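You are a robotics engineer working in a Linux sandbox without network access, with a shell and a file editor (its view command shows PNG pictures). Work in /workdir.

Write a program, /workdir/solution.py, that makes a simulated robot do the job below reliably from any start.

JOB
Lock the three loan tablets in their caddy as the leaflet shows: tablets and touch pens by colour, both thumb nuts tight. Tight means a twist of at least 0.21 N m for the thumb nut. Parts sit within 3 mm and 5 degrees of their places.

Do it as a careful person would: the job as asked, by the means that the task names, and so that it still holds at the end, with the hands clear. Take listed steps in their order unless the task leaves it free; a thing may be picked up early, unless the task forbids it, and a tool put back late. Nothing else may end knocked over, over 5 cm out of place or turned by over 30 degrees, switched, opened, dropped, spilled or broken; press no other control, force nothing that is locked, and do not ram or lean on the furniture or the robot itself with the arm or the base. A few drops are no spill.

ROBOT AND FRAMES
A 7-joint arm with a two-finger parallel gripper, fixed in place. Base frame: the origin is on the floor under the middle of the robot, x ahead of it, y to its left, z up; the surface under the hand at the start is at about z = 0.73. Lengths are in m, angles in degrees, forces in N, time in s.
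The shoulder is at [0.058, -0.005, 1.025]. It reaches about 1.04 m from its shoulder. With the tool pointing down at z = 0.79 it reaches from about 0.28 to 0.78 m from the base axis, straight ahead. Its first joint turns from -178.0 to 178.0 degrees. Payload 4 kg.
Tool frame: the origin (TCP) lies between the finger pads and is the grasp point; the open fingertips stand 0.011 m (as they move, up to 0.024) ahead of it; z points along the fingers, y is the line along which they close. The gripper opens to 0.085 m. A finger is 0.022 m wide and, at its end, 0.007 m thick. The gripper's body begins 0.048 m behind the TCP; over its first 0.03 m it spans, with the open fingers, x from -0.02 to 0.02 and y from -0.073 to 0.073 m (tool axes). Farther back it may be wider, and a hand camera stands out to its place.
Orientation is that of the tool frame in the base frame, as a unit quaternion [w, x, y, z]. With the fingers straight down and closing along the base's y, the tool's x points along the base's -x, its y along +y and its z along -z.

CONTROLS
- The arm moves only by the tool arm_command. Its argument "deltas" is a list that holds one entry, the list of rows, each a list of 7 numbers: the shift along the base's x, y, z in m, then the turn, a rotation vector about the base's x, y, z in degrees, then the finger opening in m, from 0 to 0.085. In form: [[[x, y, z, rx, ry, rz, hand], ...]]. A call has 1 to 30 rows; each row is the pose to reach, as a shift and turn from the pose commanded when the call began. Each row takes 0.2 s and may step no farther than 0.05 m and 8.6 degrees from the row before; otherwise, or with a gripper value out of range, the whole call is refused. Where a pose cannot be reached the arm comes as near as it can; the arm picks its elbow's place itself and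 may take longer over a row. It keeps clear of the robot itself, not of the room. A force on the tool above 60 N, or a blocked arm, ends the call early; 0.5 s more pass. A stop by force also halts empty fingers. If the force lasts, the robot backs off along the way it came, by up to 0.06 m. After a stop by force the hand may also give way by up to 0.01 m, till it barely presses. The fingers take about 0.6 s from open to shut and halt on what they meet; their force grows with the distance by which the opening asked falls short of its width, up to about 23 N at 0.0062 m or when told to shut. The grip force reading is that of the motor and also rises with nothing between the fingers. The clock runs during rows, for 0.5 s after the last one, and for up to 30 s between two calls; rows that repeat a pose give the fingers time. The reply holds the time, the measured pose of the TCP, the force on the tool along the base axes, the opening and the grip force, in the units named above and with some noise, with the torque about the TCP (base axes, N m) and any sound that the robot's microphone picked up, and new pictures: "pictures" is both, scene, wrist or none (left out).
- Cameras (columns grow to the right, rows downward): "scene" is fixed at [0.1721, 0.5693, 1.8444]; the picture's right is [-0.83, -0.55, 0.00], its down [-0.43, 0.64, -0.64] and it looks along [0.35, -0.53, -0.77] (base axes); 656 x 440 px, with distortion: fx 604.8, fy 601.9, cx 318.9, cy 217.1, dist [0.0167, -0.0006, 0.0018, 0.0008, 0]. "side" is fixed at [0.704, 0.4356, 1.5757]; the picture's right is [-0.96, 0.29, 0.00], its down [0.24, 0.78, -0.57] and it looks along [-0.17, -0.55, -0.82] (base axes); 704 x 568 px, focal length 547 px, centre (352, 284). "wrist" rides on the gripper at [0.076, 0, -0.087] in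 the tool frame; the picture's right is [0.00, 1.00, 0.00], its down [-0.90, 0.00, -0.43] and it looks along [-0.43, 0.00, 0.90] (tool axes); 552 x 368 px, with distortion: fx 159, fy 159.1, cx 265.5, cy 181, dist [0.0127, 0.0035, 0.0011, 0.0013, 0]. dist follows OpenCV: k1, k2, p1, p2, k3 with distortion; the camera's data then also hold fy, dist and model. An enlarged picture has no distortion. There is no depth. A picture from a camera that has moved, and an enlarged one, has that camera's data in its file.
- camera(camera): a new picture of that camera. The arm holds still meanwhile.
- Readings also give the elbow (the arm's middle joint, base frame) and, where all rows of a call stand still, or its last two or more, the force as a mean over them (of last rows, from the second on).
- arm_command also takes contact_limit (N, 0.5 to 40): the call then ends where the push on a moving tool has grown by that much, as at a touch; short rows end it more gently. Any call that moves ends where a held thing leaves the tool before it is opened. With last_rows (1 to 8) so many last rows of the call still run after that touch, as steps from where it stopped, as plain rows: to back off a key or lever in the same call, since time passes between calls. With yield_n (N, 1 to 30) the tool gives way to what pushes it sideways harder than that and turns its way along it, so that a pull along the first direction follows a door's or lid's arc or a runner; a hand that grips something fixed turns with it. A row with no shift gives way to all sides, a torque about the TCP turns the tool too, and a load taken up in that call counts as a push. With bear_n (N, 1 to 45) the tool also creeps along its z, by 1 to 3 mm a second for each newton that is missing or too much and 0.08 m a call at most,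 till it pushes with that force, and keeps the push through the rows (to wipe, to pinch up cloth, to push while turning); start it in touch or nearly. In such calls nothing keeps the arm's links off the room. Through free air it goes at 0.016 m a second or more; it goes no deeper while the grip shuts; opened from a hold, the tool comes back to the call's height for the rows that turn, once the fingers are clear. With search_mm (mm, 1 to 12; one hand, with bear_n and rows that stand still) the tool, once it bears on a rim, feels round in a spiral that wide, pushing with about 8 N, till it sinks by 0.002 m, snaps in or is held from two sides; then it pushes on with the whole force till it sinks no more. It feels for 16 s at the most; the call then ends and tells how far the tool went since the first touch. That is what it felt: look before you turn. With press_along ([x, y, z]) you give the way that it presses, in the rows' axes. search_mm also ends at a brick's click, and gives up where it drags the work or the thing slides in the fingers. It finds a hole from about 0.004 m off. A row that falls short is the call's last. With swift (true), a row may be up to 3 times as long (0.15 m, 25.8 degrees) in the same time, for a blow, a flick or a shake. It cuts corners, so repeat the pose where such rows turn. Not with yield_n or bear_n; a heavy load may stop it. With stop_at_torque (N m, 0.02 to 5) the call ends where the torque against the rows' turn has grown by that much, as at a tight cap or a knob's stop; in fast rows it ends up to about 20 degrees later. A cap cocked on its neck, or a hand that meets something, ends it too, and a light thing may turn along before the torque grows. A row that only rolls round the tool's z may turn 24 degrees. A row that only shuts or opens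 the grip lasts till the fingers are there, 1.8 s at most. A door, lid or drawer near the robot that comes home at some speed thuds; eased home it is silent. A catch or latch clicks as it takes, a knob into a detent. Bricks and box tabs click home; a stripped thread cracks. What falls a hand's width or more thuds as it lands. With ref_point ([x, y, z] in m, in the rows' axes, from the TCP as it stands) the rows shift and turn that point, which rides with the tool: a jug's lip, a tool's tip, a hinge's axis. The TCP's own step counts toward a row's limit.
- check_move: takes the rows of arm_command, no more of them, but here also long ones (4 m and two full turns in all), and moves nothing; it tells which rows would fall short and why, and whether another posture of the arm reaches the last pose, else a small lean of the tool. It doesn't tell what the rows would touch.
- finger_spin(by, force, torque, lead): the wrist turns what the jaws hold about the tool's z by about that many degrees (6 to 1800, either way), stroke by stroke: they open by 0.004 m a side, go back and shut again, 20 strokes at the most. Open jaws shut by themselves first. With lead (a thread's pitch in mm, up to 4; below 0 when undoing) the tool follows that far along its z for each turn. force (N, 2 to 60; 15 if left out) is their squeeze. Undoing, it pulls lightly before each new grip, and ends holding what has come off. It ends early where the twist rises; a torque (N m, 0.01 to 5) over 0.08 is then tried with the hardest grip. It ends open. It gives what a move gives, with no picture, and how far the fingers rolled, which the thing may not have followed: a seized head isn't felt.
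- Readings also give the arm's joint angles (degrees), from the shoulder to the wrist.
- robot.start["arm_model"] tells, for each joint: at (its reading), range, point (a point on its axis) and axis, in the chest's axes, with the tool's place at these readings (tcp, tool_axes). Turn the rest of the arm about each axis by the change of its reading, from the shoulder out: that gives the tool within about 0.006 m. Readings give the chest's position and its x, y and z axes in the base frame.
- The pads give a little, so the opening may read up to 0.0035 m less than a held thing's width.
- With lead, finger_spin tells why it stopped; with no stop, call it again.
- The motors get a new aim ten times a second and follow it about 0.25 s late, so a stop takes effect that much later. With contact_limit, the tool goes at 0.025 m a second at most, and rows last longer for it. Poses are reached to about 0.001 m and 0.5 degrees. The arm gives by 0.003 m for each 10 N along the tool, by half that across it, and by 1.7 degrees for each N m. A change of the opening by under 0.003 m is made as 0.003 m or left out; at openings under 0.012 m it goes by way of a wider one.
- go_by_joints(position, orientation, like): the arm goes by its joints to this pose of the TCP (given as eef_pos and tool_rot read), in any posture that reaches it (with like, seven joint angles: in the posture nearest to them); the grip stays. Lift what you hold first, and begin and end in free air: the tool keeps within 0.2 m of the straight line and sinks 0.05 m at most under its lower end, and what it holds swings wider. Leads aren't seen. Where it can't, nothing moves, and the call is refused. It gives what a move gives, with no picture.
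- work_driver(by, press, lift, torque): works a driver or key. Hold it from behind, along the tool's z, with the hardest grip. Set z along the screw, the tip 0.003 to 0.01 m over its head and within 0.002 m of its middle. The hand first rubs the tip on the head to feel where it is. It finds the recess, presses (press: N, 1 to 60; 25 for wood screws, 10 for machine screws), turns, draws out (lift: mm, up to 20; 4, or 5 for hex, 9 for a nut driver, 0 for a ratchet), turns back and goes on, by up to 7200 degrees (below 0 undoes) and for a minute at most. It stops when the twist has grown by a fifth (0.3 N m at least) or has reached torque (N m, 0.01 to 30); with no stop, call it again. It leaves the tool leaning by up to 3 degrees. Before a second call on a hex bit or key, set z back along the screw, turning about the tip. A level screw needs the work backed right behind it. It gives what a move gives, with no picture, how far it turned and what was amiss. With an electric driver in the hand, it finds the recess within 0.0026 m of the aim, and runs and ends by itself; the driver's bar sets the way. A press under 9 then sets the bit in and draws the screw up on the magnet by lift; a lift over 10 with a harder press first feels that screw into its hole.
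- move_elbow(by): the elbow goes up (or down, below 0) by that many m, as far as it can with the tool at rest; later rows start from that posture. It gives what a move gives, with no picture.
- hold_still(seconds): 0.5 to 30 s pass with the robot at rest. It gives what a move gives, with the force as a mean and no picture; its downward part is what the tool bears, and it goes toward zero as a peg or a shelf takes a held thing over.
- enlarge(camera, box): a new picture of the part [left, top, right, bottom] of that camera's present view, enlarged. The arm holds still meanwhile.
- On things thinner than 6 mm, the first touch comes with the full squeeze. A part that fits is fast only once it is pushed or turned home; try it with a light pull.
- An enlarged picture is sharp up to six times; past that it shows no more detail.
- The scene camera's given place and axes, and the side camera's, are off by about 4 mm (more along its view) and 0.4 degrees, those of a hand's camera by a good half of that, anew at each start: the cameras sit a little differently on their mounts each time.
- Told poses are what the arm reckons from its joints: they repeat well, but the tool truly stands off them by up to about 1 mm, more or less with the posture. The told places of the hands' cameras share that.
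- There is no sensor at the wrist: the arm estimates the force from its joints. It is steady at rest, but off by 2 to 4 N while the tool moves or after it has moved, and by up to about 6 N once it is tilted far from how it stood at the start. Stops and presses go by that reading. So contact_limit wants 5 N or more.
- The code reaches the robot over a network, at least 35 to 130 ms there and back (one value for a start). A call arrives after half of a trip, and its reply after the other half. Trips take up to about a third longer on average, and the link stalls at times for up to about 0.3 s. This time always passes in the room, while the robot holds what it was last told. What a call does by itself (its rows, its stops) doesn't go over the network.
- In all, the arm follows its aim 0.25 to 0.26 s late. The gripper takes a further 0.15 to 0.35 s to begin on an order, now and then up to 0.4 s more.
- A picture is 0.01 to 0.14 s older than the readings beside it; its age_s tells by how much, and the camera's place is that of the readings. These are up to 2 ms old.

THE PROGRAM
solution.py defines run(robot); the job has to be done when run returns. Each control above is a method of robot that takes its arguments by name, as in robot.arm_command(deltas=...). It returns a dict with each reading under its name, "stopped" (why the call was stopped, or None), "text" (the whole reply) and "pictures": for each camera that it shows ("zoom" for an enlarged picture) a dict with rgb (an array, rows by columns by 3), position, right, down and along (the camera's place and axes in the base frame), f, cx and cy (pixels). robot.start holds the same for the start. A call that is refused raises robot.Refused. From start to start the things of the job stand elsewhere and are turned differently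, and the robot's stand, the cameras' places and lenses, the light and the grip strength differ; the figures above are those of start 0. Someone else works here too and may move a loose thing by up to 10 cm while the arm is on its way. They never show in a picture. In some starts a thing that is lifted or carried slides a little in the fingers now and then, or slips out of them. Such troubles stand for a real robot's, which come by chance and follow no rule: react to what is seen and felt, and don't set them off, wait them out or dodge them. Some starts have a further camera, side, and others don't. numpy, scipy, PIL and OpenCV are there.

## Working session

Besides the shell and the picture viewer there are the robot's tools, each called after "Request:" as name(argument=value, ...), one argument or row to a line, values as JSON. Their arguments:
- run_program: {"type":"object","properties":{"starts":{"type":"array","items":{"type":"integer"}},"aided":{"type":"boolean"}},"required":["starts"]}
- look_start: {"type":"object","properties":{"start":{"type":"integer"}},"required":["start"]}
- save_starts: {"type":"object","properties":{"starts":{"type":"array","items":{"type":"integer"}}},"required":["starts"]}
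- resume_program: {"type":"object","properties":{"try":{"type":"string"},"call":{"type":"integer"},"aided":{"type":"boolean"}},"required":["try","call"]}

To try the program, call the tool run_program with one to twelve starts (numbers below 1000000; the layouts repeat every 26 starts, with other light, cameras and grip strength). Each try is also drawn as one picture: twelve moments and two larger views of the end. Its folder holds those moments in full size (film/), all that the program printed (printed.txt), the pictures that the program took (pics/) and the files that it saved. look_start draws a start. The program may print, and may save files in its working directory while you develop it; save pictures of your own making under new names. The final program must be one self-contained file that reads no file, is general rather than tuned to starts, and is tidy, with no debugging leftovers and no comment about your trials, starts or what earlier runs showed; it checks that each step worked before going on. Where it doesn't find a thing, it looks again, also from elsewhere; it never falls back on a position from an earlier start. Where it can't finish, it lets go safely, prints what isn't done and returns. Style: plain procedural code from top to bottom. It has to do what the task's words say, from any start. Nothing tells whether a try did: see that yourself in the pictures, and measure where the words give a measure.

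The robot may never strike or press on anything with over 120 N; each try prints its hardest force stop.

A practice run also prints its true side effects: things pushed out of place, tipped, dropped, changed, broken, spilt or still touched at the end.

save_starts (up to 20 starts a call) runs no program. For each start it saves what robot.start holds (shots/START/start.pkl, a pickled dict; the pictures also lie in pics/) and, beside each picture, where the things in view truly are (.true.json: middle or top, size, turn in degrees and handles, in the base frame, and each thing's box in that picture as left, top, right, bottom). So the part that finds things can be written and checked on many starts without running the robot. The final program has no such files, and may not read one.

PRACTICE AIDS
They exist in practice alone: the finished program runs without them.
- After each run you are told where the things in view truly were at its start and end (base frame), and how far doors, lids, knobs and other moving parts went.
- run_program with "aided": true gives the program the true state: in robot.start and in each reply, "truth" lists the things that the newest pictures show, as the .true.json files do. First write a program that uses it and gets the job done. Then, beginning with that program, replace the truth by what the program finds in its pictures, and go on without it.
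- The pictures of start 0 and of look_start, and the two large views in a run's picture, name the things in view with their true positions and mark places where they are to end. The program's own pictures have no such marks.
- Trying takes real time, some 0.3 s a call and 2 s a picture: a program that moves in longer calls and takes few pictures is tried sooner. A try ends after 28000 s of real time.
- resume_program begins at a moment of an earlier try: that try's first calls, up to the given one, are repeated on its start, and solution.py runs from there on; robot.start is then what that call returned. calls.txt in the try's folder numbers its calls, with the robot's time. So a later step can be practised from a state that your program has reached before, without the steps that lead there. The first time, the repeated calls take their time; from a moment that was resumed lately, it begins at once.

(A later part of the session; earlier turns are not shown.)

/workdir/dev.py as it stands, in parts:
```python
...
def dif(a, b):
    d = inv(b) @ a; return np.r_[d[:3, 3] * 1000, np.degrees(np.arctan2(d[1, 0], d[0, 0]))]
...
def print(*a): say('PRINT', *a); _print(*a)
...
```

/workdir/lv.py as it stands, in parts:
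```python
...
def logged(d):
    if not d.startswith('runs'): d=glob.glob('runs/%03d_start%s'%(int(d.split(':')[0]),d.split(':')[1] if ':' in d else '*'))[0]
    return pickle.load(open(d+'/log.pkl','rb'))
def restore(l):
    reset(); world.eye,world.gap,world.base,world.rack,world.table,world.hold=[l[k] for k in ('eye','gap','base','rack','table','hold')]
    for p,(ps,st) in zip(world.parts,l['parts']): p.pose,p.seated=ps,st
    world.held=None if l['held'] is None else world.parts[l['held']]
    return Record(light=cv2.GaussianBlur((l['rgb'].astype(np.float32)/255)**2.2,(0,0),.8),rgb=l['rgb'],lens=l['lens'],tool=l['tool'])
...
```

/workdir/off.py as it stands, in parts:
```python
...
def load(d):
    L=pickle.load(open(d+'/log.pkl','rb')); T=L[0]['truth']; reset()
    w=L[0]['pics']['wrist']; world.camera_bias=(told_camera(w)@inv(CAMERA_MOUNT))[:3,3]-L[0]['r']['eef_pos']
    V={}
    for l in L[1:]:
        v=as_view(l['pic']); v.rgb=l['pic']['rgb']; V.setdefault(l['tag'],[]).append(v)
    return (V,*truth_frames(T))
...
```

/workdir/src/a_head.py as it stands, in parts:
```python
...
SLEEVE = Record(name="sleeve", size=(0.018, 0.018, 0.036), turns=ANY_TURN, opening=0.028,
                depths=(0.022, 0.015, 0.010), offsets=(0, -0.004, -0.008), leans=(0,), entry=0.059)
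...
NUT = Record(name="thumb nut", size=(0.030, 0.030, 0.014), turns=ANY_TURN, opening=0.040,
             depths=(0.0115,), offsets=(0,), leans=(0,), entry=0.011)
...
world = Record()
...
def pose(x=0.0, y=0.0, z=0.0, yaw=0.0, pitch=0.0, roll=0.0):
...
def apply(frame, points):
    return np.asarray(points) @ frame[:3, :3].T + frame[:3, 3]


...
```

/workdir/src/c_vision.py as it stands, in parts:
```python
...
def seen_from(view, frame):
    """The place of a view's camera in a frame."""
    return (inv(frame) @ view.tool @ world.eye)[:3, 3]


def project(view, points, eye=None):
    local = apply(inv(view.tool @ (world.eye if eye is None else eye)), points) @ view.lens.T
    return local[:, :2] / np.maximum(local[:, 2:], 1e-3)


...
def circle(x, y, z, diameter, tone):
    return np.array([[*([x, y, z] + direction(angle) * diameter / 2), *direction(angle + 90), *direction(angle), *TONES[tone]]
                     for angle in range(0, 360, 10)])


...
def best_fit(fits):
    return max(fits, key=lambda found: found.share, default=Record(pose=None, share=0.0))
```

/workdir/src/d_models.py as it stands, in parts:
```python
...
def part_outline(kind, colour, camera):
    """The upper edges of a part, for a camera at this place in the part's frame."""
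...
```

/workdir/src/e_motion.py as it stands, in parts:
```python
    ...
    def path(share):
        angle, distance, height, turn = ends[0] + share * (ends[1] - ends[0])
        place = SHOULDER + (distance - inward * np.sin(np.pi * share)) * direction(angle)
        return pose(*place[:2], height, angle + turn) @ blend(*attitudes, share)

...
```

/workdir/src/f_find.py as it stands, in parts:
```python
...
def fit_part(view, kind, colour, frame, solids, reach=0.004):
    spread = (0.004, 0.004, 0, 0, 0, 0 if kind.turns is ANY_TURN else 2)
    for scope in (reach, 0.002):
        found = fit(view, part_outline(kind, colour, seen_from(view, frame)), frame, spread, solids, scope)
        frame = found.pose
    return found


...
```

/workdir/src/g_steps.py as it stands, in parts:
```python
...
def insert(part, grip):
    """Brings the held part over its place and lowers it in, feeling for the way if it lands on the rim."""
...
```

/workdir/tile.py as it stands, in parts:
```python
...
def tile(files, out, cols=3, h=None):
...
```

```bash
cd /workdir && cat src/g_steps.py src/h_run.py dev.py stop1.py lv.py off.py
```

```text
# ---------------------------------------------------------------------------------- choosing a grip

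def grip_poses(kind, tilt, depth, offset, lean):
    """The tool in a part's frame as it takes the part, and once the part has lined up with the pads."""
    sine = np.sin(np.radians(tilt))
    anchor = -0.012 * sine          # the point of the fingertip's edge that is over the offset
    height = kind.size[2] - depth + PAD * abs(sine) + anchor * sine + kind.opening / 2 * abs(np.sin(np.radians(lean)))
    return [pose(offset, 0, height) @ tool_down(0, tilt, roll) @ pose(-anchor, 0, -FINGERTIP) for roll in (lean, 0)]


def ease(kind, frame, hold, rise, solids):
    """Rates a grip on a part that is to rise straight up from a pose.

    The rating is the room round the gripper in mm, up to 4, less a little for an awkward arm."""
    low, high = frame @ hold, raised(frame @ hold, rise)
    joints = posture(low)
    if joints is None or posture(high) is None:
        return -np.inf
    top = lifted(high, body(kind, hold))
    lean = norm(turn_between(high, top))
    if posture(top) is None:
        return -np.inf
    tools = [low] + [blend(high, top, share) for share in (0.15, 0.3, 0.5) if lean > 1]
    room_left = clearance(np.vstack([apply(tool, gripper_points(kind.opening)) for tool in tools]), solids)
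    return 1000 * min(room_left, 0.004) - (joints[6] / 170) ** 2 - max(0, 20 - joints[5]) / 50 - lean / 30


def near(solids, frame):
    return [solid for solid in solids if clearance(raised(frame, 0.05)[None, :3, 3], [solid]) < 0.22]


def ease_in_caddy(part, turn, hold, solids):
    sweep = (0, -30, -60) if part.kind is NUT else (0,)
    return min(ease(part.kind, world.base @ part.seat @ pose(yaw=turn + more), hold, part.kind.entry + 0.012, solids) for more in sweep)


def choose_grip(part):
    """The grip that has most room both where the part stands and in the caddy."""
    kind = part.kind
    at_start, at_seat = (near(surroundings(part), frame) for frame in (part.pose, world.base @ part.seat))

    def cost(choice):
        tilt, depth, offset, lean = choice
        return 0.015 * abs(tilt) + 50 * (kind.depths[0] - depth) + 35 * abs(offset) + 0.08 * abs(lean)

    best = Record(rating=-np.inf, ease=-np.inf)
    for choice in sorted(product((0, 8, -8, 16, -16, 24, 32, 40), kind.depths, kind.offsets, kind.leans), key=cost):
        if best.rating > 4 - cost(choice):
            break
        taking, hold = grip_poses(kind, *choice)
        starts = {turn: ease(kind, part.pose @ pose(yaw=turn), taking, DRAW_OUT, at_start) for turn in kind.turns}
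        if max(starts.values()) - cost(choice) <= best.rating:
            continue
        seats = {turn: ease_in_caddy(part, turn, hold, at_seat) for turn in kind.turns}
        if kind is TABLET:
            start = seat = max(kind.turns, key=lambda turn: min(starts[turn], seats[turn]))
        else:
            start, seat = max(starts, key=starts.get), max(seats, key=seats.get)
        least = min(starts[start], seats[seat])
        if least - cost(choice) > best.rating:
            best = Record(rating=least - cost(choice), ease=least, choice=choice, start=start, seat=seat, taking=taking, hold=hold)
    if best.ease < 0.1:
        raise Setback("there is no room or reach to grip it")
    return best


# ------------------------------------------------------------------------------ taking and fitting

def holding(kind):
    return abs(world.gap - kind.size[1]) < 0.003


def take(part, grip):
    """Grips a part after a last look between the fingers, and lifts it clear."""
    kind = part.kind
    rise = grip.choice[1] + 0.014
    world.opening = kind.opening
    travel(raised(part.pose @ pose(yaw=grip.start) @ grip.taking, rise))
    view = take_view(top_of(kind, part.pose))
    found = fit_part(view, kind, part.colour, part.pose, blockers(view, part), 0.003)
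    if found.share < 0.55:
        raise Setback("it is no longer where it was")
    part.pose = found.pose
    frame = part.pose @ pose(yaw=grip.start)
    move(raised(frame @ grip.taking, rise - 0.008), 0.005)
    move(frame @ grip.taking, 0.004, contact_limit=8)
    missed = (inv(frame) @ world.tool - grip.taking)[:3, 3]
    set_fingers(0.0)
    if not holding(kind):
        raise Setback(f"the fingers shut to {world.gap:.4f}")
    world.held, world.hold = part, shifted(grip.hold, missed * [1, 0, 1])
    move(raised(frame @ world.hold, DRAW_OUT), 0.005)
    move(lifted(world.aim, body()), 0.02)


def let_go():
    """Opens the fingers a little and draws them straight up."""
    kind, world.held = world.held.kind, None
    set_fingers(kind.opening)
    move(raised(world.aim, kind.depths[0] + 0.01), 0.01)
    move(lifted(world.aim, body()))


def lower(target, step):
    """Lowers the tool until it meets something; how far above the target it then is."""
    glide(arc(world.aim, target), step, contact_limit=8)
    return world.tool[2, 3] - target[2, 3]


def insert(part, grip):
    """Brings the held part over its place and lowers it in, feeling for the way if it lands on the rim."""
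    kind = part.kind

    def seat():
        return world.base @ part.seat @ pose(yaw=grip.seat) @ world.hold

    travel(raised(seat(), kind.entry + 0.012))
    if not track_base():
        raise Setback("the base is no longer where it was")
    move(raised(seat(), kind.entry + 0.004), 0.004)
    bottom = raised(seat(), 0.007 if kind is NUT else 0)
    left = lower(raised(seat(), max(kind.entry - 0.007, bottom[2, 3] - seat()[2, 3])), 0.0012)
    if left < 0.0015:
        left = lower(bottom, 0.003)
    for _ in range(2):
        if world.tool[2, 3] - bottom[2, 3] < 0.002:
            return
        send([world.aim] * 4, bear_n=8, search_mm=3, press_along=[0, 0, -1])
        lower(shifted(world.aim, [0, 0, bottom[2, 3] - world.aim[2, 3]]), 0.002)
    if world.tool[2, 3] - bottom[2, 3] > 0.002:
        raise Setback("it does not go in")


def twist(axis):
    """The mean twist that the tool feels about an upright axis."""
    reply = note(world.robot.hold_still(seconds=0.6))
    return reply["ft_torque"][2] + np.cross(world.tool[:3, 3] - axis, reply["ft_force"])[2]


def screw_down(part, grip):
    """Turns the held nut down its post stroke by stroke, until it is tight."""
    solids = near(surroundings(part), world.base @ part.seat)
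    angles = [grip.seat]
    for way in (-5, 5):
        angle = grip.seat + way
        while abs(angle - grip.seat) <= 80 and ease(NUT, world.base @ part.seat @ pose(yaw=angle), world.hold, 0.007, solids) > 1:
            angles.append(angle)
            angle += way
    axis = world.aim @ inv(world.hold) @ pose(yaw=-grip.seat)
    axis = pose(*axis[:2, 3], (world.base @ part.seat)[2, 3], heading(axis))
    turned, angle = 0, grip.seat

    def turn(end, descent, step=0.03):
        start = angle
        heights = [max(0, 0.007 - PITCH * count / 360) for count in (turned, turned + descent)]
        return glide(lambda share: axis @ pose(z=np.interp(share, (0, 1), heights), yaw=start + share * (end - start)) @ world.hold, step)

    while turned < 2700:
        turn(min(angles), angle - min(angles))
        turned, angle = turned + angle - min(angles), min(angles)
        pressed = twist(axis[:3, 3])
        gap = world.gap
        set_fingers(NUT.opening)
        print("   stroke", turned, round(pressed, 3), round(twist(axis[:3, 3]), 3), gap)
        turn(max(angles), 0)
        angle = max(angles)
        set_fingers(0.0)


def install(part):
    locate(part)
    grip = choose_grip(part)
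    take(part, grip)
    insert(part, grip)
    if part.kind is NUT:
        screw_down(part, grip)
    let_go()
    part.seated = True
    found = inspect(part, world.base @ part.seat)
    track_base()
    if found is None or norm((inv(world.base @ part.seat) @ found)[:2, 3]) > 0.003:
        raise Setback("it does not sit in its place")


# ------------------------------------------------------------------------------------------ the job

def parts_of(kind):
    return [part for part in world.parts if part.kind is kind]


def list_parts():
    """The parts in the leaflet's order, each with its seat in the caddy's frame."""
    bar_height = POST_SHOULDER + SLEEVE.size[2]
    seats = [(DIVIDER, None, pose(0, row, -SLOT_DEPTH)) for row in DIVIDER_ROWS]
    seats += [(TABLET, colour, pose(0, row, -SLOT_DEPTH)) for colour, row in COLOUR_ROWS.items()]
    seats += [(PEN, colour, pose(PEN_HOLES, row, -SLOT_DEPTH)) for colour, row in COLOUR_ROWS.items()]
    seats += [(SLEEVE, None, pose(0, row, POST_SHOULDER)) for row in POST_ROWS]
    seats += [(BAR, None, pose(z=bar_height, yaw=90))]
    seats += [(NUT, None, pose(0, row, bar_height + BAR.size[2])) for row in POST_ROWS]
    return [Record(kind=kind, colour=colour, seat=seat, pose=None, seated=False) for kind, colour, seat in seats]


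def begin(robot):
    picture = robot.camera(camera="wrist")["pictures"]["wrist"]
    note(robot.start)
    world.robot, world.aim, world.opening = robot, world.tool, WIDE
    world.camera_bias = (told_camera(picture) @ inv(CAMERA_MOUNT) - world.tool)[:3, 3]
    world.lens, world.picture_size = lens_of(picture), np.shape(picture["rgb"])[1::-1]
    world.eye, world.table, world.views = CAMERA_MOUNT, TABLE, []
    world.rack = world.base = world.held = world.hold = None
    world.parts = list_parts()


def run(robot):
    begin(robot)
    try:
        straighten_arm()
        find_base()
        calibrate()
        find_rack()
        for part in parts_of(SLEEVE) + parts_of(BAR) + parts_of(NUT):
            locate(part)
        for part in world.parts:
            install(part)
    except Setback as setback:
        print("Not done:", setback)


# ---- development logging (not part of the final program)
import pickle, time, traceback
np.set_printoptions(precision=1, suppress=True, linewidth=200)
LOG = []
OUT = open('dev.txt', 'w')
def say(*a):
    OUT.write('%6.1f ' % getattr(world, 'clock', 0) + ' '.join(str(x) for x in a) + '\n'); OUT.flush()
def dif(a, b):
    d = inv(b) @ a; return np.r_[d[:3, 3] * 1000, np.degrees(np.arctan2(d[1, 0], d[0, 0]))]
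NAMES = {'divider': 'divider', 'tablet': 'loan tablet', 'touch pen': 'touch pen', 'sleeve': 'spacer sleeve', 'lock bar': 'lock bar', 'thumb nut': 'thumb nut'}
def true_off(kind, frame):
    c = apply(frame, (0, 0, kind.size[2] / 2))
    ts = [t for t in world.truth or [] if t['name'] == NAMES[kind.name]]
    if not ts: return ''
    t = min(ts, key=lambda t: norm(t['centre'] - c))
    return 'TRUE %s tilt %s' % ((t['centre'] - c) @ frame[:3, :3] * 1000, t['tilt'])
class Spy:
    def __init__(self, robot): self.robot, self.start, self.Refused, self.n = robot, robot.start, robot.Refused, 0
    def __getattr__(self, name):
        def call(**kw):
            r = getattr(self.robot, name)(**kw); self.n += 1
            if 'clock' in r: world.clock = r['clock']; world.reply = r
            if r.get('truth') and name in ('enlarge', 'camera'): world.truth = r['truth']
            if name == 'enlarge': world.pic = r['pictures']['zoom']
            if r.get('stopped') or 'search_mm' in kw:
                say('   #%d' % self.n, name, [l for l in r['text'].split('\n') if not l.startswith(('clock', 'eef', 'tool_rot', 'ft_t', 'finger_', 'joint', 'elbow', 'chest', 'truth'))][:4])
            return r
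        return call
def spy(name, after=None, before=None):
    inner = globals()[name]
    def outer(*a, **k):
        if before: before(*a, **k)
        t = time.process_time()
        r = inner(*a, **k)
        world.took = time.process_time() - t
        if after: after(r, *a, **k)
        return r
    globals()[name] = outer
def _view(v, box):
    v.n = len(LOG); v.rgb = world.pic['rgb']
    stack = [f.name for f in traceback.extract_stack() if f.name not in ('outer', '_view', 'take_view', 'base_view', 'run', '<genexpr>', '<module>')]
    LOG.append(dict(tag='/'.join(stack[-2:]), rgb=world.pic['rgb'], lens=v.lens, tool=v.tool, eye=world.eye.copy(), gap=world.gap, truth=world.truth, call=world.robot.n, fits=[],
                    base=None if world.base is None else world.base.copy(), rack=world.rack, table=world.table, hold=world.hold, held=None if world.held is None else [p is world.held for p in world.parts].index(True),
                    parts=[(p.pose, p.seated) for p in world.parts]))
spy('enlarged_view', _view)
def _fit(r, view, outline, frame, spread, solids=(), reach=0):
    LOG[view.n]['fits'].append((r.share, outline.astype(np.float32), r.pose, None if r.edges is None else (r.edges.pixels.astype(np.float32), misfit(r.edges, r.pose).astype(np.float32))))
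    LOG[view.n]['fits'] = sorted(LOG[view.n]['fits'], key=lambda f: -f[0])[:4]
spy('fit', _fit)
spy('fit_base', lambda r, view, base, *a: say('   v%d base' % view.n, dif(r.pose, base), '%.2f' % r.share) if len(a) == 1 else None)
def _part(r, view, kind, colour, frame, solids, *a):
    if solids: say('   v%d' % view.n, kind.name, dif(r.pose, frame), '%.2f' % r.share, true_off(kind, r.pose))
spy('fit_part', _part)
def _cal(r):
    e = inv(CAMERA_MOUNT) @ world.eye; f = norm(e[:3, 2])
    say('calibrated', e[:3, 3] * 1000, np.round(Rotation.from_matrix(e[:3, :3] / [1, 1, f]).as_rotvec(degrees=True), 2).tolist(), 'f %.2f%% table %.1f' % (100 * f - 100, 1000 * (world.table - TABLE)), 'cpu %.1f' % world.took)
spy('calibrate', _cal)
spy('find_base', lambda r: say('base', world.base[:3, 3] * 1000, round(heading(world.base), 1), 'cpu %.1f' % world.took))
spy('find_rack', lambda r: say('rack', world.rack[:3, 3] * 1000, round(heading(world.rack), 1), 'cpu %.1f' % world.took))
spy('spot_rack', lambda r, view: say('   v%d spot rack %.2f' % (view.n, r.share)))
spy('spot_base', lambda r, view: say('   v%d spot base %.2f' % (view.n, r.share)))
spy('spot_loose', lambda r, view, part: say('   v%d spot' % view.n, part.kind.name, [(round(f.share, 2).item(), (f.pose[:2, 3] * 1000).astype(int).tolist()) for f in r[:4]]))
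spy('choose_grip', lambda g, part: say('  grip', g.choice, g.start, g.seat, 'ease %.1f cpu %.1f' % (g.ease, world.took)))
spy('install', before=lambda part: say('INSTALL', part.kind.name, part.colour, part.seat[:2, 3] * 1000, 'call', world.robot.n))
spy('take', lambda r, part, grip: say('  taken gap', world.gap, 'hold', (world.hold - grip.hold)[:3, 3] * 1000, 'q', world.joints, 'call', world.robot.n))
spy('lower', lambda r, target, step: say('   lowered, left %.1f' % (1000 * r), (inv(target) @ world.tool)[:2, 3] * 1000, np.round(turn_between(target, world.tool), 2).tolist(), 'F', world.reply['ft_force'], 'call', world.robot.n))
def _base(r, *a):
    if world.held is not None: say('   held', true_off(world.held.kind, world.tool @ inv(world.hold)), 'q', world.joints)
spy('track_base', _base)
_print = print
def print(*a): say('PRINT', *a); _print(*a)
_run = run
def run(robot):
    world.truth = robot.start.get('truth')
    try: _run(Spy(robot))
    except Exception: print(traceback.format_exc()[-900:])
    say('END'); pickle.dump(LOG, open('log.pkl', 'wb'))
def install(part): raise Setback('stop')
"""lv.py RUN view[,view..] [cols] [height] [nofit]: shows logged views with their best fit"""
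from off import *
def logged(d):
    if not d.startswith('runs'): d=glob.glob('runs/%03d_start%s'%(int(d.split(':')[0]),d.split(':')[1] if ':' in d else '*'))[0]
    return pickle.load(open(d+'/log.pkl','rb'))
def restore(l):
    reset(); world.eye,world.gap,world.base,world.rack,world.table,world.hold=[l[k] for k in ('eye','gap','base','rack','table','hold')]
    for p,(ps,st) in zip(world.parts,l['parts']): p.pose,p.seated=ps,st
    world.held=None if l['held'] is None else world.parts[l['held']]
    return Record(light=cv2.GaussianBlur((l['rgb'].astype(np.float32)/255)**2.2,(0,0),.8),rgb=l['rgb'],lens=l['lens'],tool=l['tool'])
def show(l,n,fits=True):
    v=restore(l); im=cv2.resize(v.rgb[:,:,::-1],None,fx=2,fy=2,interpolation=cv2.INTER_CUBIC)
    if fits and l['fits']:
        s,o,f,e=l['fits'][0]; draw(v,o,f,col=(255,128,0),im=im)
        if e is not None:
            for q,m in zip(*e): cv2.circle(im,(int((2*q[0]+.5)*8),int((2*q[1]+.5)*8)),8,(0,255,0) if abs(m)<.0005 else (0,0,255),-1,cv2.LINE_AA,3)
    cv2.putText(im,'%s %s %s'%(n,l['tag'],'%.2f'%l['fits'][0][0] if l['fits'] else ''),(5,30),0,1,(0,255,255),2)
    return im
if __name__=='__main__':
    ims=[]
    for spec in sys.argv[1].split('+'):
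        r,ns=spec.split('/'); L=logged(r)
        for n in ns.split(','):
            for k in (range(int(n.split('-')[0]),int(n.split('-')[1])+1) if '-' in n else [int(n)]): ims.append(show(L[k],k,len(sys.argv)<5))
    tile(ims,'pics/t.png',int(sys.argv[2]) if len(sys.argv)>2 else 3,int(sys.argv[3]) if len(sys.argv)>3 else 400)
import pickle,glob,sys,time
exec(''.join(open(f).read() for f in sorted(glob.glob('/workdir/src/[a-z]_*.py'))))
from tile import tile
np.set_printoptions(precision=2,suppress=True,linewidth=200)
def dif(a,b):
    d=inv(b)@a; return np.r_[d[:3,3]*1000,np.degrees(np.arctan2(d[1,0],d[0,0]))]
def truth_frames(T):
    g=lambda n:[t for t in T if t['name']==n]
    b=g('caddy base')[0]; tb=pose(*b['centre'][:2],.756,b['yaw']+90)@pose(.014)
    tabs=g('loan tablet'); tr=pose(*np.mean([t['centre'] for t in tabs],0)[:2],.73,(tabs[0]['yaw']+180)%180-90)
    return g,tb,tr
def reset():
    world.eye=CAMERA_MOUNT.copy(); world.table=TABLE; world.rack=world.base=world.held=world.hold=None; world.parts=list_parts(); world.gap=world.opening=WIDE
def load(d):
    L=pickle.load(open(d+'/log.pkl','rb')); T=L[0]['truth']; reset()
    w=L[0]['pics']['wrist']; world.camera_bias=(told_camera(w)@inv(CAMERA_MOUNT))[:3,3]-L[0]['r']['eef_pos']
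    V={}
    for l in L[1:]:
        v=as_view(l['pic']); v.rgb=l['pic']['rgb']; V.setdefault(l['tag'],[]).append(v)
    return (V,*truth_frames(T))
def draw(v,outline,frame,solids=(),k=2,col=(0,255,0),im=None):
    if im is None: im=cv2.resize(v.rgb[:,:,::-1],None,fx=k,fy=k,interpolation=cv2.INTER_CUBIC)
    P=apply(frame,outline[:,:3]); s=in_sight(v,P,solids)
    for q,o in zip(project(v,P),s):
        if abs(q).max()<3000: cv2.circle(im,(int((k*q[0]+(k-1)/2)*8),int((k*q[1]+(k-1)/2)*8)),7,col if o else (0,0,255),-1,cv2.LINE_AA,3)
    return im
```

```bash
cd /workdir && sed -i 's/round(f.share, 2).item()/round(float(f.share), 2)/' dev.py && cat runs/020_start3/dev.txt | cut -c1-220 | head -60; python3 lv.py 20:3/6,7,8,9,10,11 3 400
```

```text
  13.1    v0 spot base 0.88
  20.3    v1 base [-0.9  0.1 -0.6  0. ] 0.96
  20.3 base [ 597.  -110.3  756. ] 171.9 cpu 3.8
  41.0 calibrated [ 2.5  0.3 -1. ] [-0.14, -0.04, -0.1] f 1.04% table 0.5 cpu 4.9
  41.0    v0 spot rack 0.63
  66.0    v8 spot rack 0.62
  85.5    v10 spot rack 0.62
  95.0 rack [605.8 215.4 730.5] -0.1 cpu 21.5
  95.0    v10 spot sleeve [(0.36, [440, 295]), (0.25, [485, 621]), (0.25, [411, 448]), (0.22, [458, 620])]
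  95.0    v8 spot sleeve [(0.33, [442, 294]), (0.32, [415, 433]), (0.26, [715, -410]), (0.26, [707, 383])]
  95.0    v0 spot sleeve [(0.36, [442, 294]), (0.28, [665, -414]), (0.26, [557, -364]), (0.25, [493, -345])]
 105.7    v12 spot sleeve [(0.44, [440, 295]), (0.31, [296, 671]), (0.28, [484, 622]), (0.26, [412, 449])]
 111.3    v13 spot sleeve [(0.29, [442, 293]), (0.25, [493, -345]), (0.24, [595, -310]), (0.24, [556, -362])]
 120.3    v14 spot sleeve [(0.75, [-171, 800]), (0.35, [439, 296]), (0.26, [266, 833]), (0.26, [473, 634])]
 130.5    v15 sleeve [ 1.  -0.9  0.   0. ] 0.10 TRUE [ 611.4 -504.1   -0.5] tilt 0
 130.5    v15 spot sleeve []
 156.1    v16 spot sleeve [(0.36, [722, -436]), (0.29, [661, -598]), (0.28, [713, -535]), (0.25, [550, -274])]
 161.6    v17 spot sleeve [(0.33, [440, 294]), (0.31, [489, -273]), (0.26, [591, -310]), (0.26, [442, 391])]
 167.0    v18 spot sleeve [(0.42, [-80, 491]), (0.38, [440, 295]), (0.22, [409, 450]), (0.21, [195, 235])]
 180.0    v19 spot sleeve [(0.39, [471, -660]), (0.26, [537, -283]), (0.24, [536, -391]), (0.22, [470, -374])]
 193.3    v20 spot sleeve [(0.49, [745, 309]), (0.24, [612, 489]), (0.18, [499, 411]), (0.17, [626, 393])]
 204.0    v21 spot sleeve [(0.33, [479, -364]), (0.26, [544, -275]), (0.24, [194, -236]), (0.24, [581, -328])]
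 217.8    v22 spot sleeve [(0.25, [416, 457]), (0.25, [361, 860]), (0.25, [414, 422]), (0.24, [301, 679])]
 228.2    v23 spot sleeve [(0.28, [728, -433]), (0.22, [724, -529]), (0.18, [485, -396]), (0.17, [670, 49])]
 240.5    v24 spot sleeve [(0.28, [255, 833]), (0.26, [-116, 665]), (0.25, [385, 430]), (0.21, [486, 410])]
 257.3    v25 spot sleeve [(0.33, [718, -541]), (0.31, [724, -440]), (0.29, [556, -282]), (0.25, [556, -390])]
 261.9    v26 spot sleeve [(0.35, [482, -665]), (0.28, [582, -344]), (0.25, [708, -547]), (0.25, [652, -493])]
 261.9 PRINT Not done: it was not found
 261.9 END
```

View /workdir/pics/t.png

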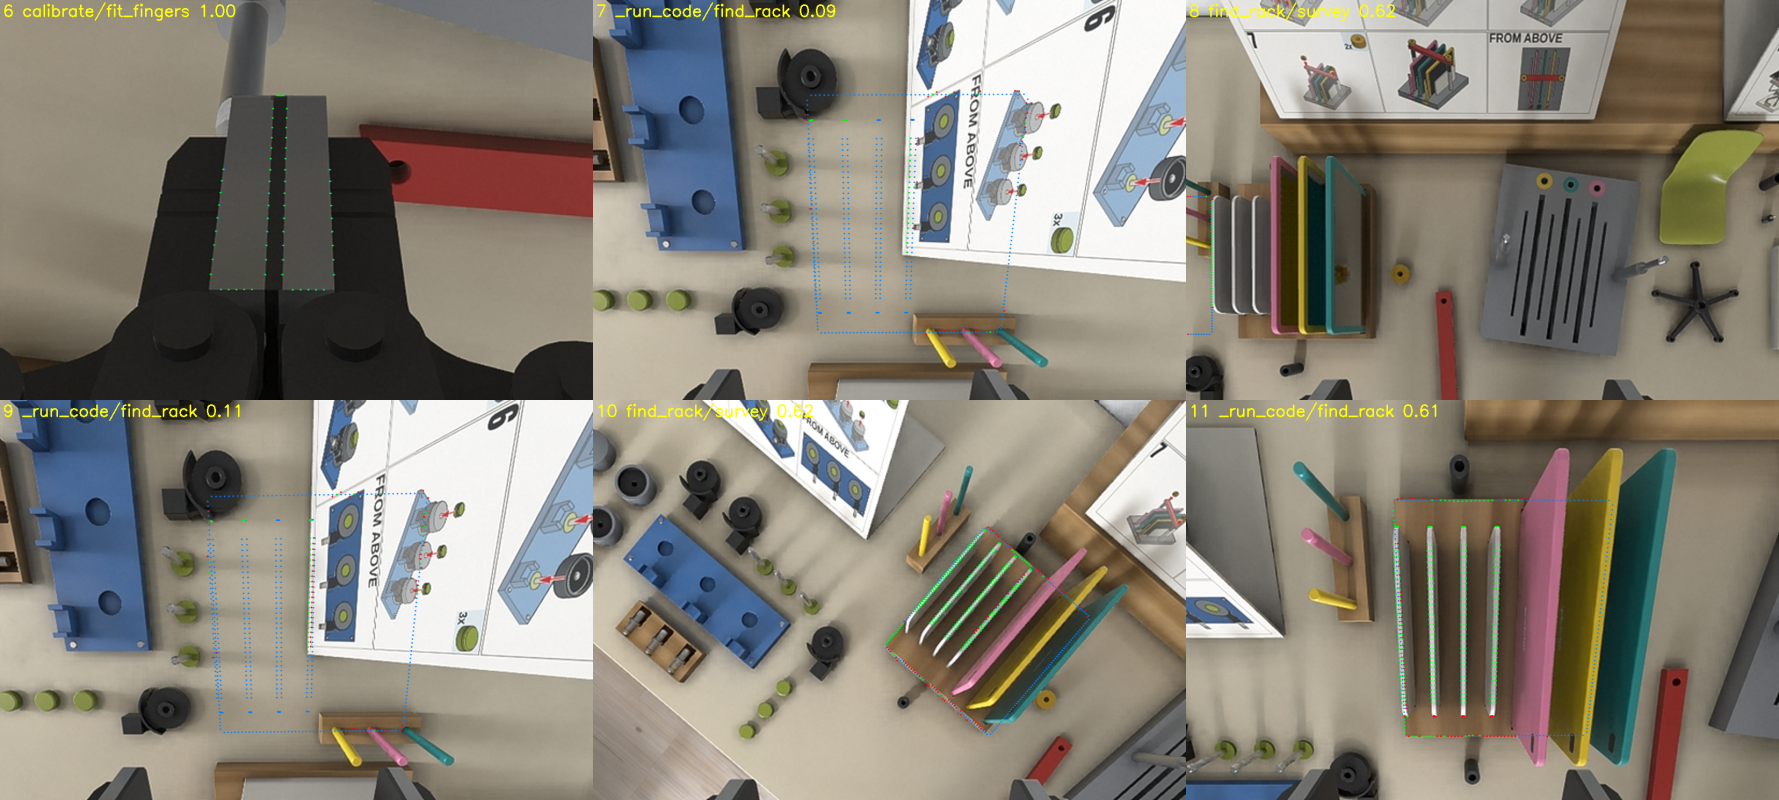

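```bash
cd /workdir && export OMP_NUM_THREADS=1 OPENBLAS_NUM_THREADS=1 && cat > /tmp/a.py <<'E'
import sys; sys.path.insert(0,'/workdir')
from lv import *
ims=[]
for r,ns in (('20:3',(11,10,8,12,20)),('20:0',None)):
    L=logged(r)
    if ns is None: ns=[i for i,l in enumerate(L) if 'find_rack' in l['tag']][-1:]+[0]
    for n in ns:
        l=L[n]; v=restore(l)
        for t in l['truth']:
            if t['name']=='spacer sleeve':
                f=pose(*t['centre'][:2],.7305)
                q=project(v,apply(f,[(0,0,.03)]))[0]
                h,w=v.rgb.shape[:2]
                if not(30<q[0]<w-30 and 30<q[1]<h-30): continue
                k=8; x0,y0=int(q[0])-25,int(q[1])-25
                im=cv2.resize(v.rgb[y0:y0+50,x0:x0+50,::-1],None,fx=k,fy=k,interpolation=cv2.INTER_CUBIC)
                im=np.clip((im/255.)**.7*255,0,255).astype(np.uint8)
                fd=fit_part(v,SLEEVE,None,f,[],.003)
                o=part_outline(SLEEVE,None,seen_from(v,fd.pose))
                for p in project(v,apply(fd.pose,o[:,:3])): cv2.circle(im,(int(k*(p[0]-x0+.5)),int(k*(p[1]-y0+.5))),1,(0,255,0),-1)
                cv2.putText(im,'%s %d %.2f'%(r,n,fd.share),(5,20),0,.7,(0,255,255),2); ims.append(im)
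                print(r,n,v.rgb.shape,t['size'],dif(fd.pose,f))
tile(ims,'pics/t.png',5,340)
E
python3 /tmp/a.py
```

```text
20:3 11 (372, 552, 3) [0.018, 0.018, 0.036] [ 0.12 -0.25  0.    0.  ]
20:3 10 (372, 552, 3) [0.018, 0.018, 0.036] [-0.42 -0.47  0.    0.  ]
20:3 10 (372, 552, 3) [0.018, 0.018, 0.036] [-2.33 -0.31  0.    0.  ]
20:3 8 (372, 552, 3) [0.018, 0.018, 0.036] [ 2.45 -1.04  0.    0.  ]
20:3 12 (372, 552, 3) [0.018, 0.018, 0.036] [-0.28 -0.31  0.    0.  ]
20:3 12 (372, 552, 3) [0.018, 0.018, 0.036] [-2.27 -0.18  0.    0.  ]
20:3 20 (372, 552, 3) [0.018, 0.018, 0.036] [ 0.05 -0.69  0.    0.  ]
20:0 7 (372, 552, 3) [0.018, 0.018, 0.036] [ 0.58 -0.09  0.    0.  ]
20:0 7 (372, 552, 3) [0.018, 0.018, 0.036] [ 0.59 -0.15  0.    0.  ]
20:0 0 (372, 552, 3) [0.018, 0.018, 0.036] [ 0.68 -2.03  0.    0.  ]
20:0 0 (372, 552, 3) [0.018, 0.018, 0.036] [ 0.82 -1.85  0.    0.  ]
```

View /workdir/pics/t.png

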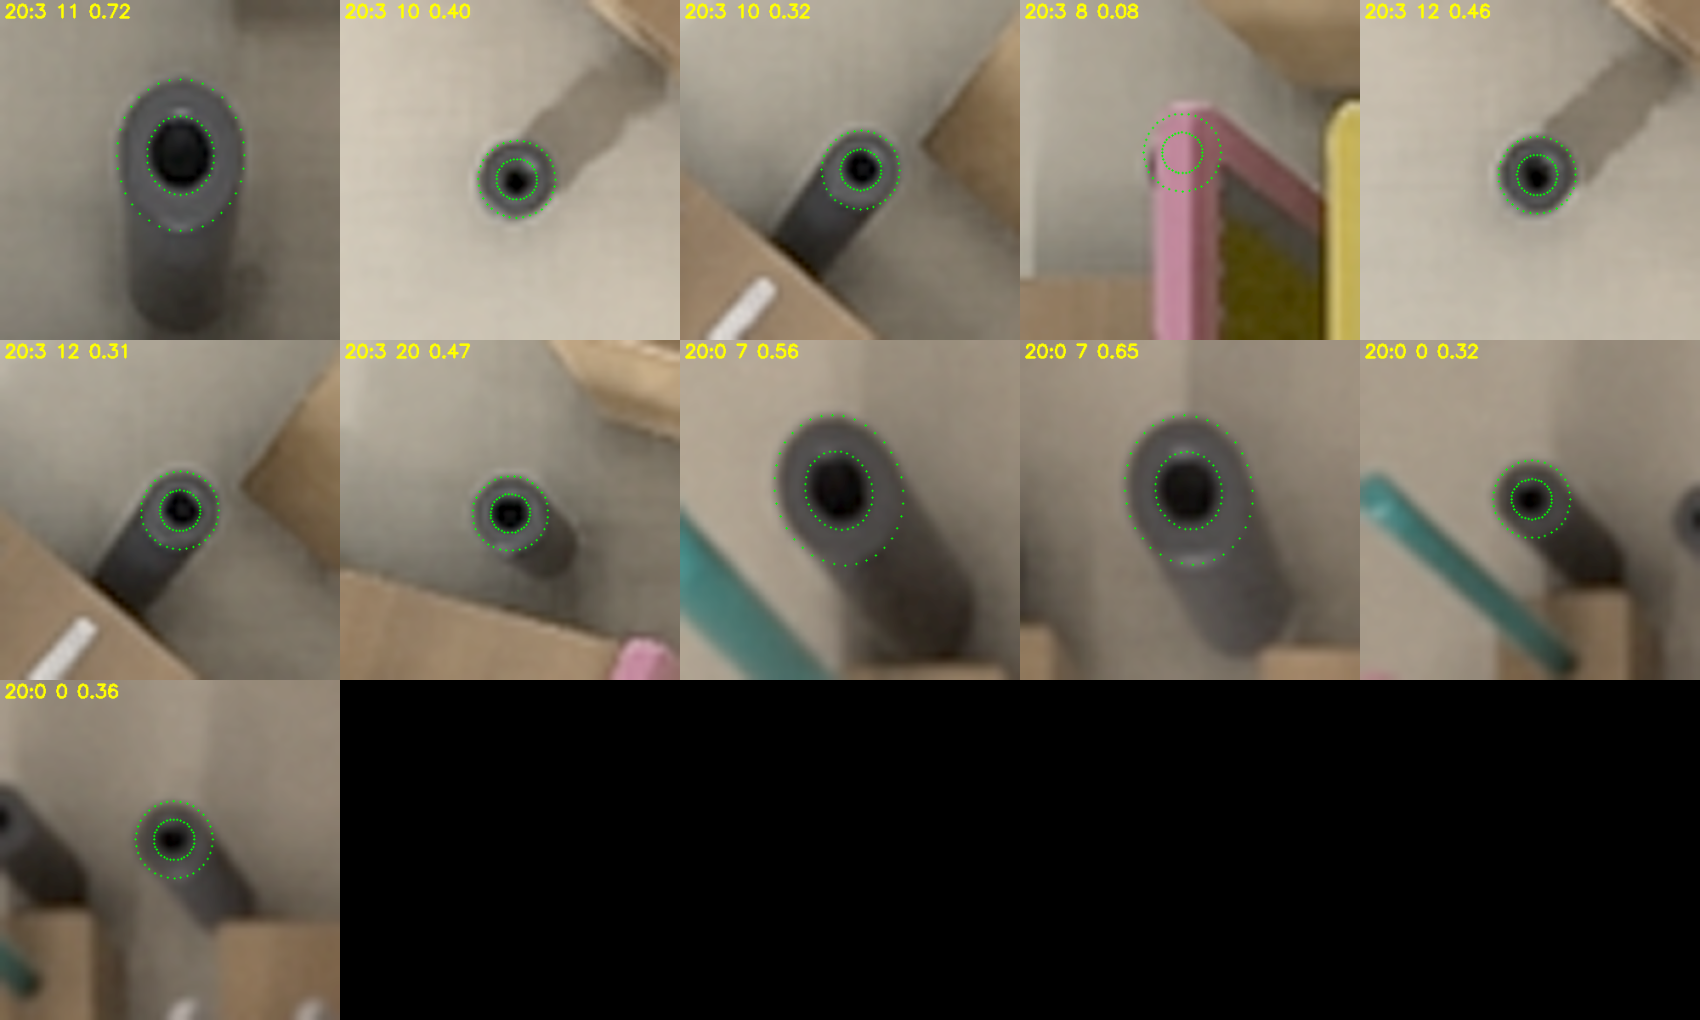

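```bash
cd /workdir && export OMP_NUM_THREADS=1 OPENBLAS_NUM_THREADS=1 && ls runs | tail -20 && cat > /tmp/a.py <<'E'
import sys; sys.path.insert(0,'/workdir')
from lv import *
for d in sorted(glob.glob('runs/019_*')):
    V,g,tb,tr=load(d)
    print(d,{k:len(v) for k,v in V.items()})
E
python3 /tmp/a.py
```

```text
007_start0
008_start0
009_start0
010_start0
011_start0
012_start0
013_start0
014_start0
015_start0
016_start0
017_start0
018_start0
019_start1
019_start12
019_start18
019_start24
019_start3
019_start7
020_start0
020_start3
runs/019_start1 {'survey-35': 1, 'survey0': 1, 'survey35': 1, 'wide': 1, 'rack0': 1, 'rack1': 1, 'pens': 1, 'spacer sleeve': 2, 'thumb nut': 2, 'lock bar': 1, 'base0': 1, 'base1': 1, 'base2': 1, 'base3': 1, 'open': 1, 'shut': 1}
runs/019_start12 {'survey-35': 1, 'survey0': 1, 'survey35': 1, 'wide': 1, 'rack0': 1, 'rack1': 1, 'pens': 1, 'spacer sleeve': 2, 'thumb nut': 2, 'lock bar': 1, 'base0': 1, 'base1': 1, 'base2': 1, 'base3': 1, 'open': 1, 'shut': 1}
runs/019_start18 {'survey-35': 1, 'survey0': 1, 'survey35': 1, 'wide': 1, 'rack0': 1, 'rack1': 1, 'pens': 1, 'spacer sleeve': 2, 'thumb nut': 2, 'lock bar': 1, 'base0': 1, 'base1': 1, 'base2': 1, 'base3': 1, 'open': 1, 'shut': 1}
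runs/019_start24 {'survey-35': 1, 'survey0': 1, 'survey35': 1, 'wide': 1, 'rack0': 1, 'rack1': 1, 'pens': 1, 'spacer sleeve': 2, 'thumb nut': 2, 'lock bar': 1, 'base0': 1, 'base1': 1, 'base2': 1, 'base3': 1, 'open': 1, 'shut': 1}
runs/019_start3 {'survey-35': 1, 'survey0': 1, 'survey35': 1, 'wide': 1, 'rack0': 1, 'rack1': 1, 'pens': 1, 'spacer sleeve': 2, 'thumb nut': 2, 'lock bar': 1, 'base0': 1, 'base1': 1, 'base2': 1, 'base3': 1, 'open': 1, 'shut': 1}
runs/019_start7 {'survey-35': 1, 'survey0': 1, 'survey35': 1, 'wide': 1, 'rack0': 1, 'rack1': 1, 'pens': 1, 'spacer sleeve': 2, 'thumb nut': 2, 'lock bar': 1, 'base0': 1, 'base1': 1, 'base2': 1, 'base3': 1, 'open': 1, 'shut': 1}
```

```bash
cd /workdir && export OMP_NUM_THREADS=1 OPENBLAS_NUM_THREADS=1 && cat > /tmp/a.py <<'E'
import sys; sys.path.insert(0,'/workdir')
from lv import *
ims=[]
for d in sorted(glob.glob('runs/019_*')):
    V,g,tb,tr=load(d)
    for name,kind in (('spacer sleeve',SLEEVE),('thumb nut',NUT)):
      for v,t in zip(V[name],g(name)):
        f=pose(*t['centre'][:2],.7305)
        fd=best_fit(fit_part(v,kind,None,f@pose(x,y),[],.004) for x,y in product((0,.003,-.003),repeat=2))
        # rectified top plane
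        st=.0001; n=220
        plane=(inv(v.tool@world.eye)@fd.pose@pose(-n*st,-n*st,kind.size[2]))[:3,[0,1,3]]*[st,st,1]
        top=cv2.warpPerspective(v.rgb[:,:,::-1],v.lens@plane,(2*n,2*n),flags=cv2.INTER_CUBIC|cv2.WARP_INVERSE_MAP)
        lin=((top/255.)**2.2).mean(2)
        rr=np.hypot(*np.mgrid[-n:n,-n:n])*st*1000
        prof=np.array([lin[(rr>=a)&(rr<a+.2)].mean() for a in np.arange(2,7,.2)])
        dd=np.diff(prof); r=2.2+.2*dd.argmax()
        im=np.clip((top/255.)**.7*255,0,255).astype(np.uint8)
        for R in (42,90 if kind is SLEEVE else 148): cv2.circle(im,(n,n),R,(0,255,0),1)
        cv2.putText(im,'%s %.2f r%.1f'%(d[9:],fd.share,r),(5,25),0,.9,(0,255,255),2); ims.append(im)
tile(ims,'pics/t.png',8,225)
E
python3 /tmp/a.py
```

```text
(no output)
```

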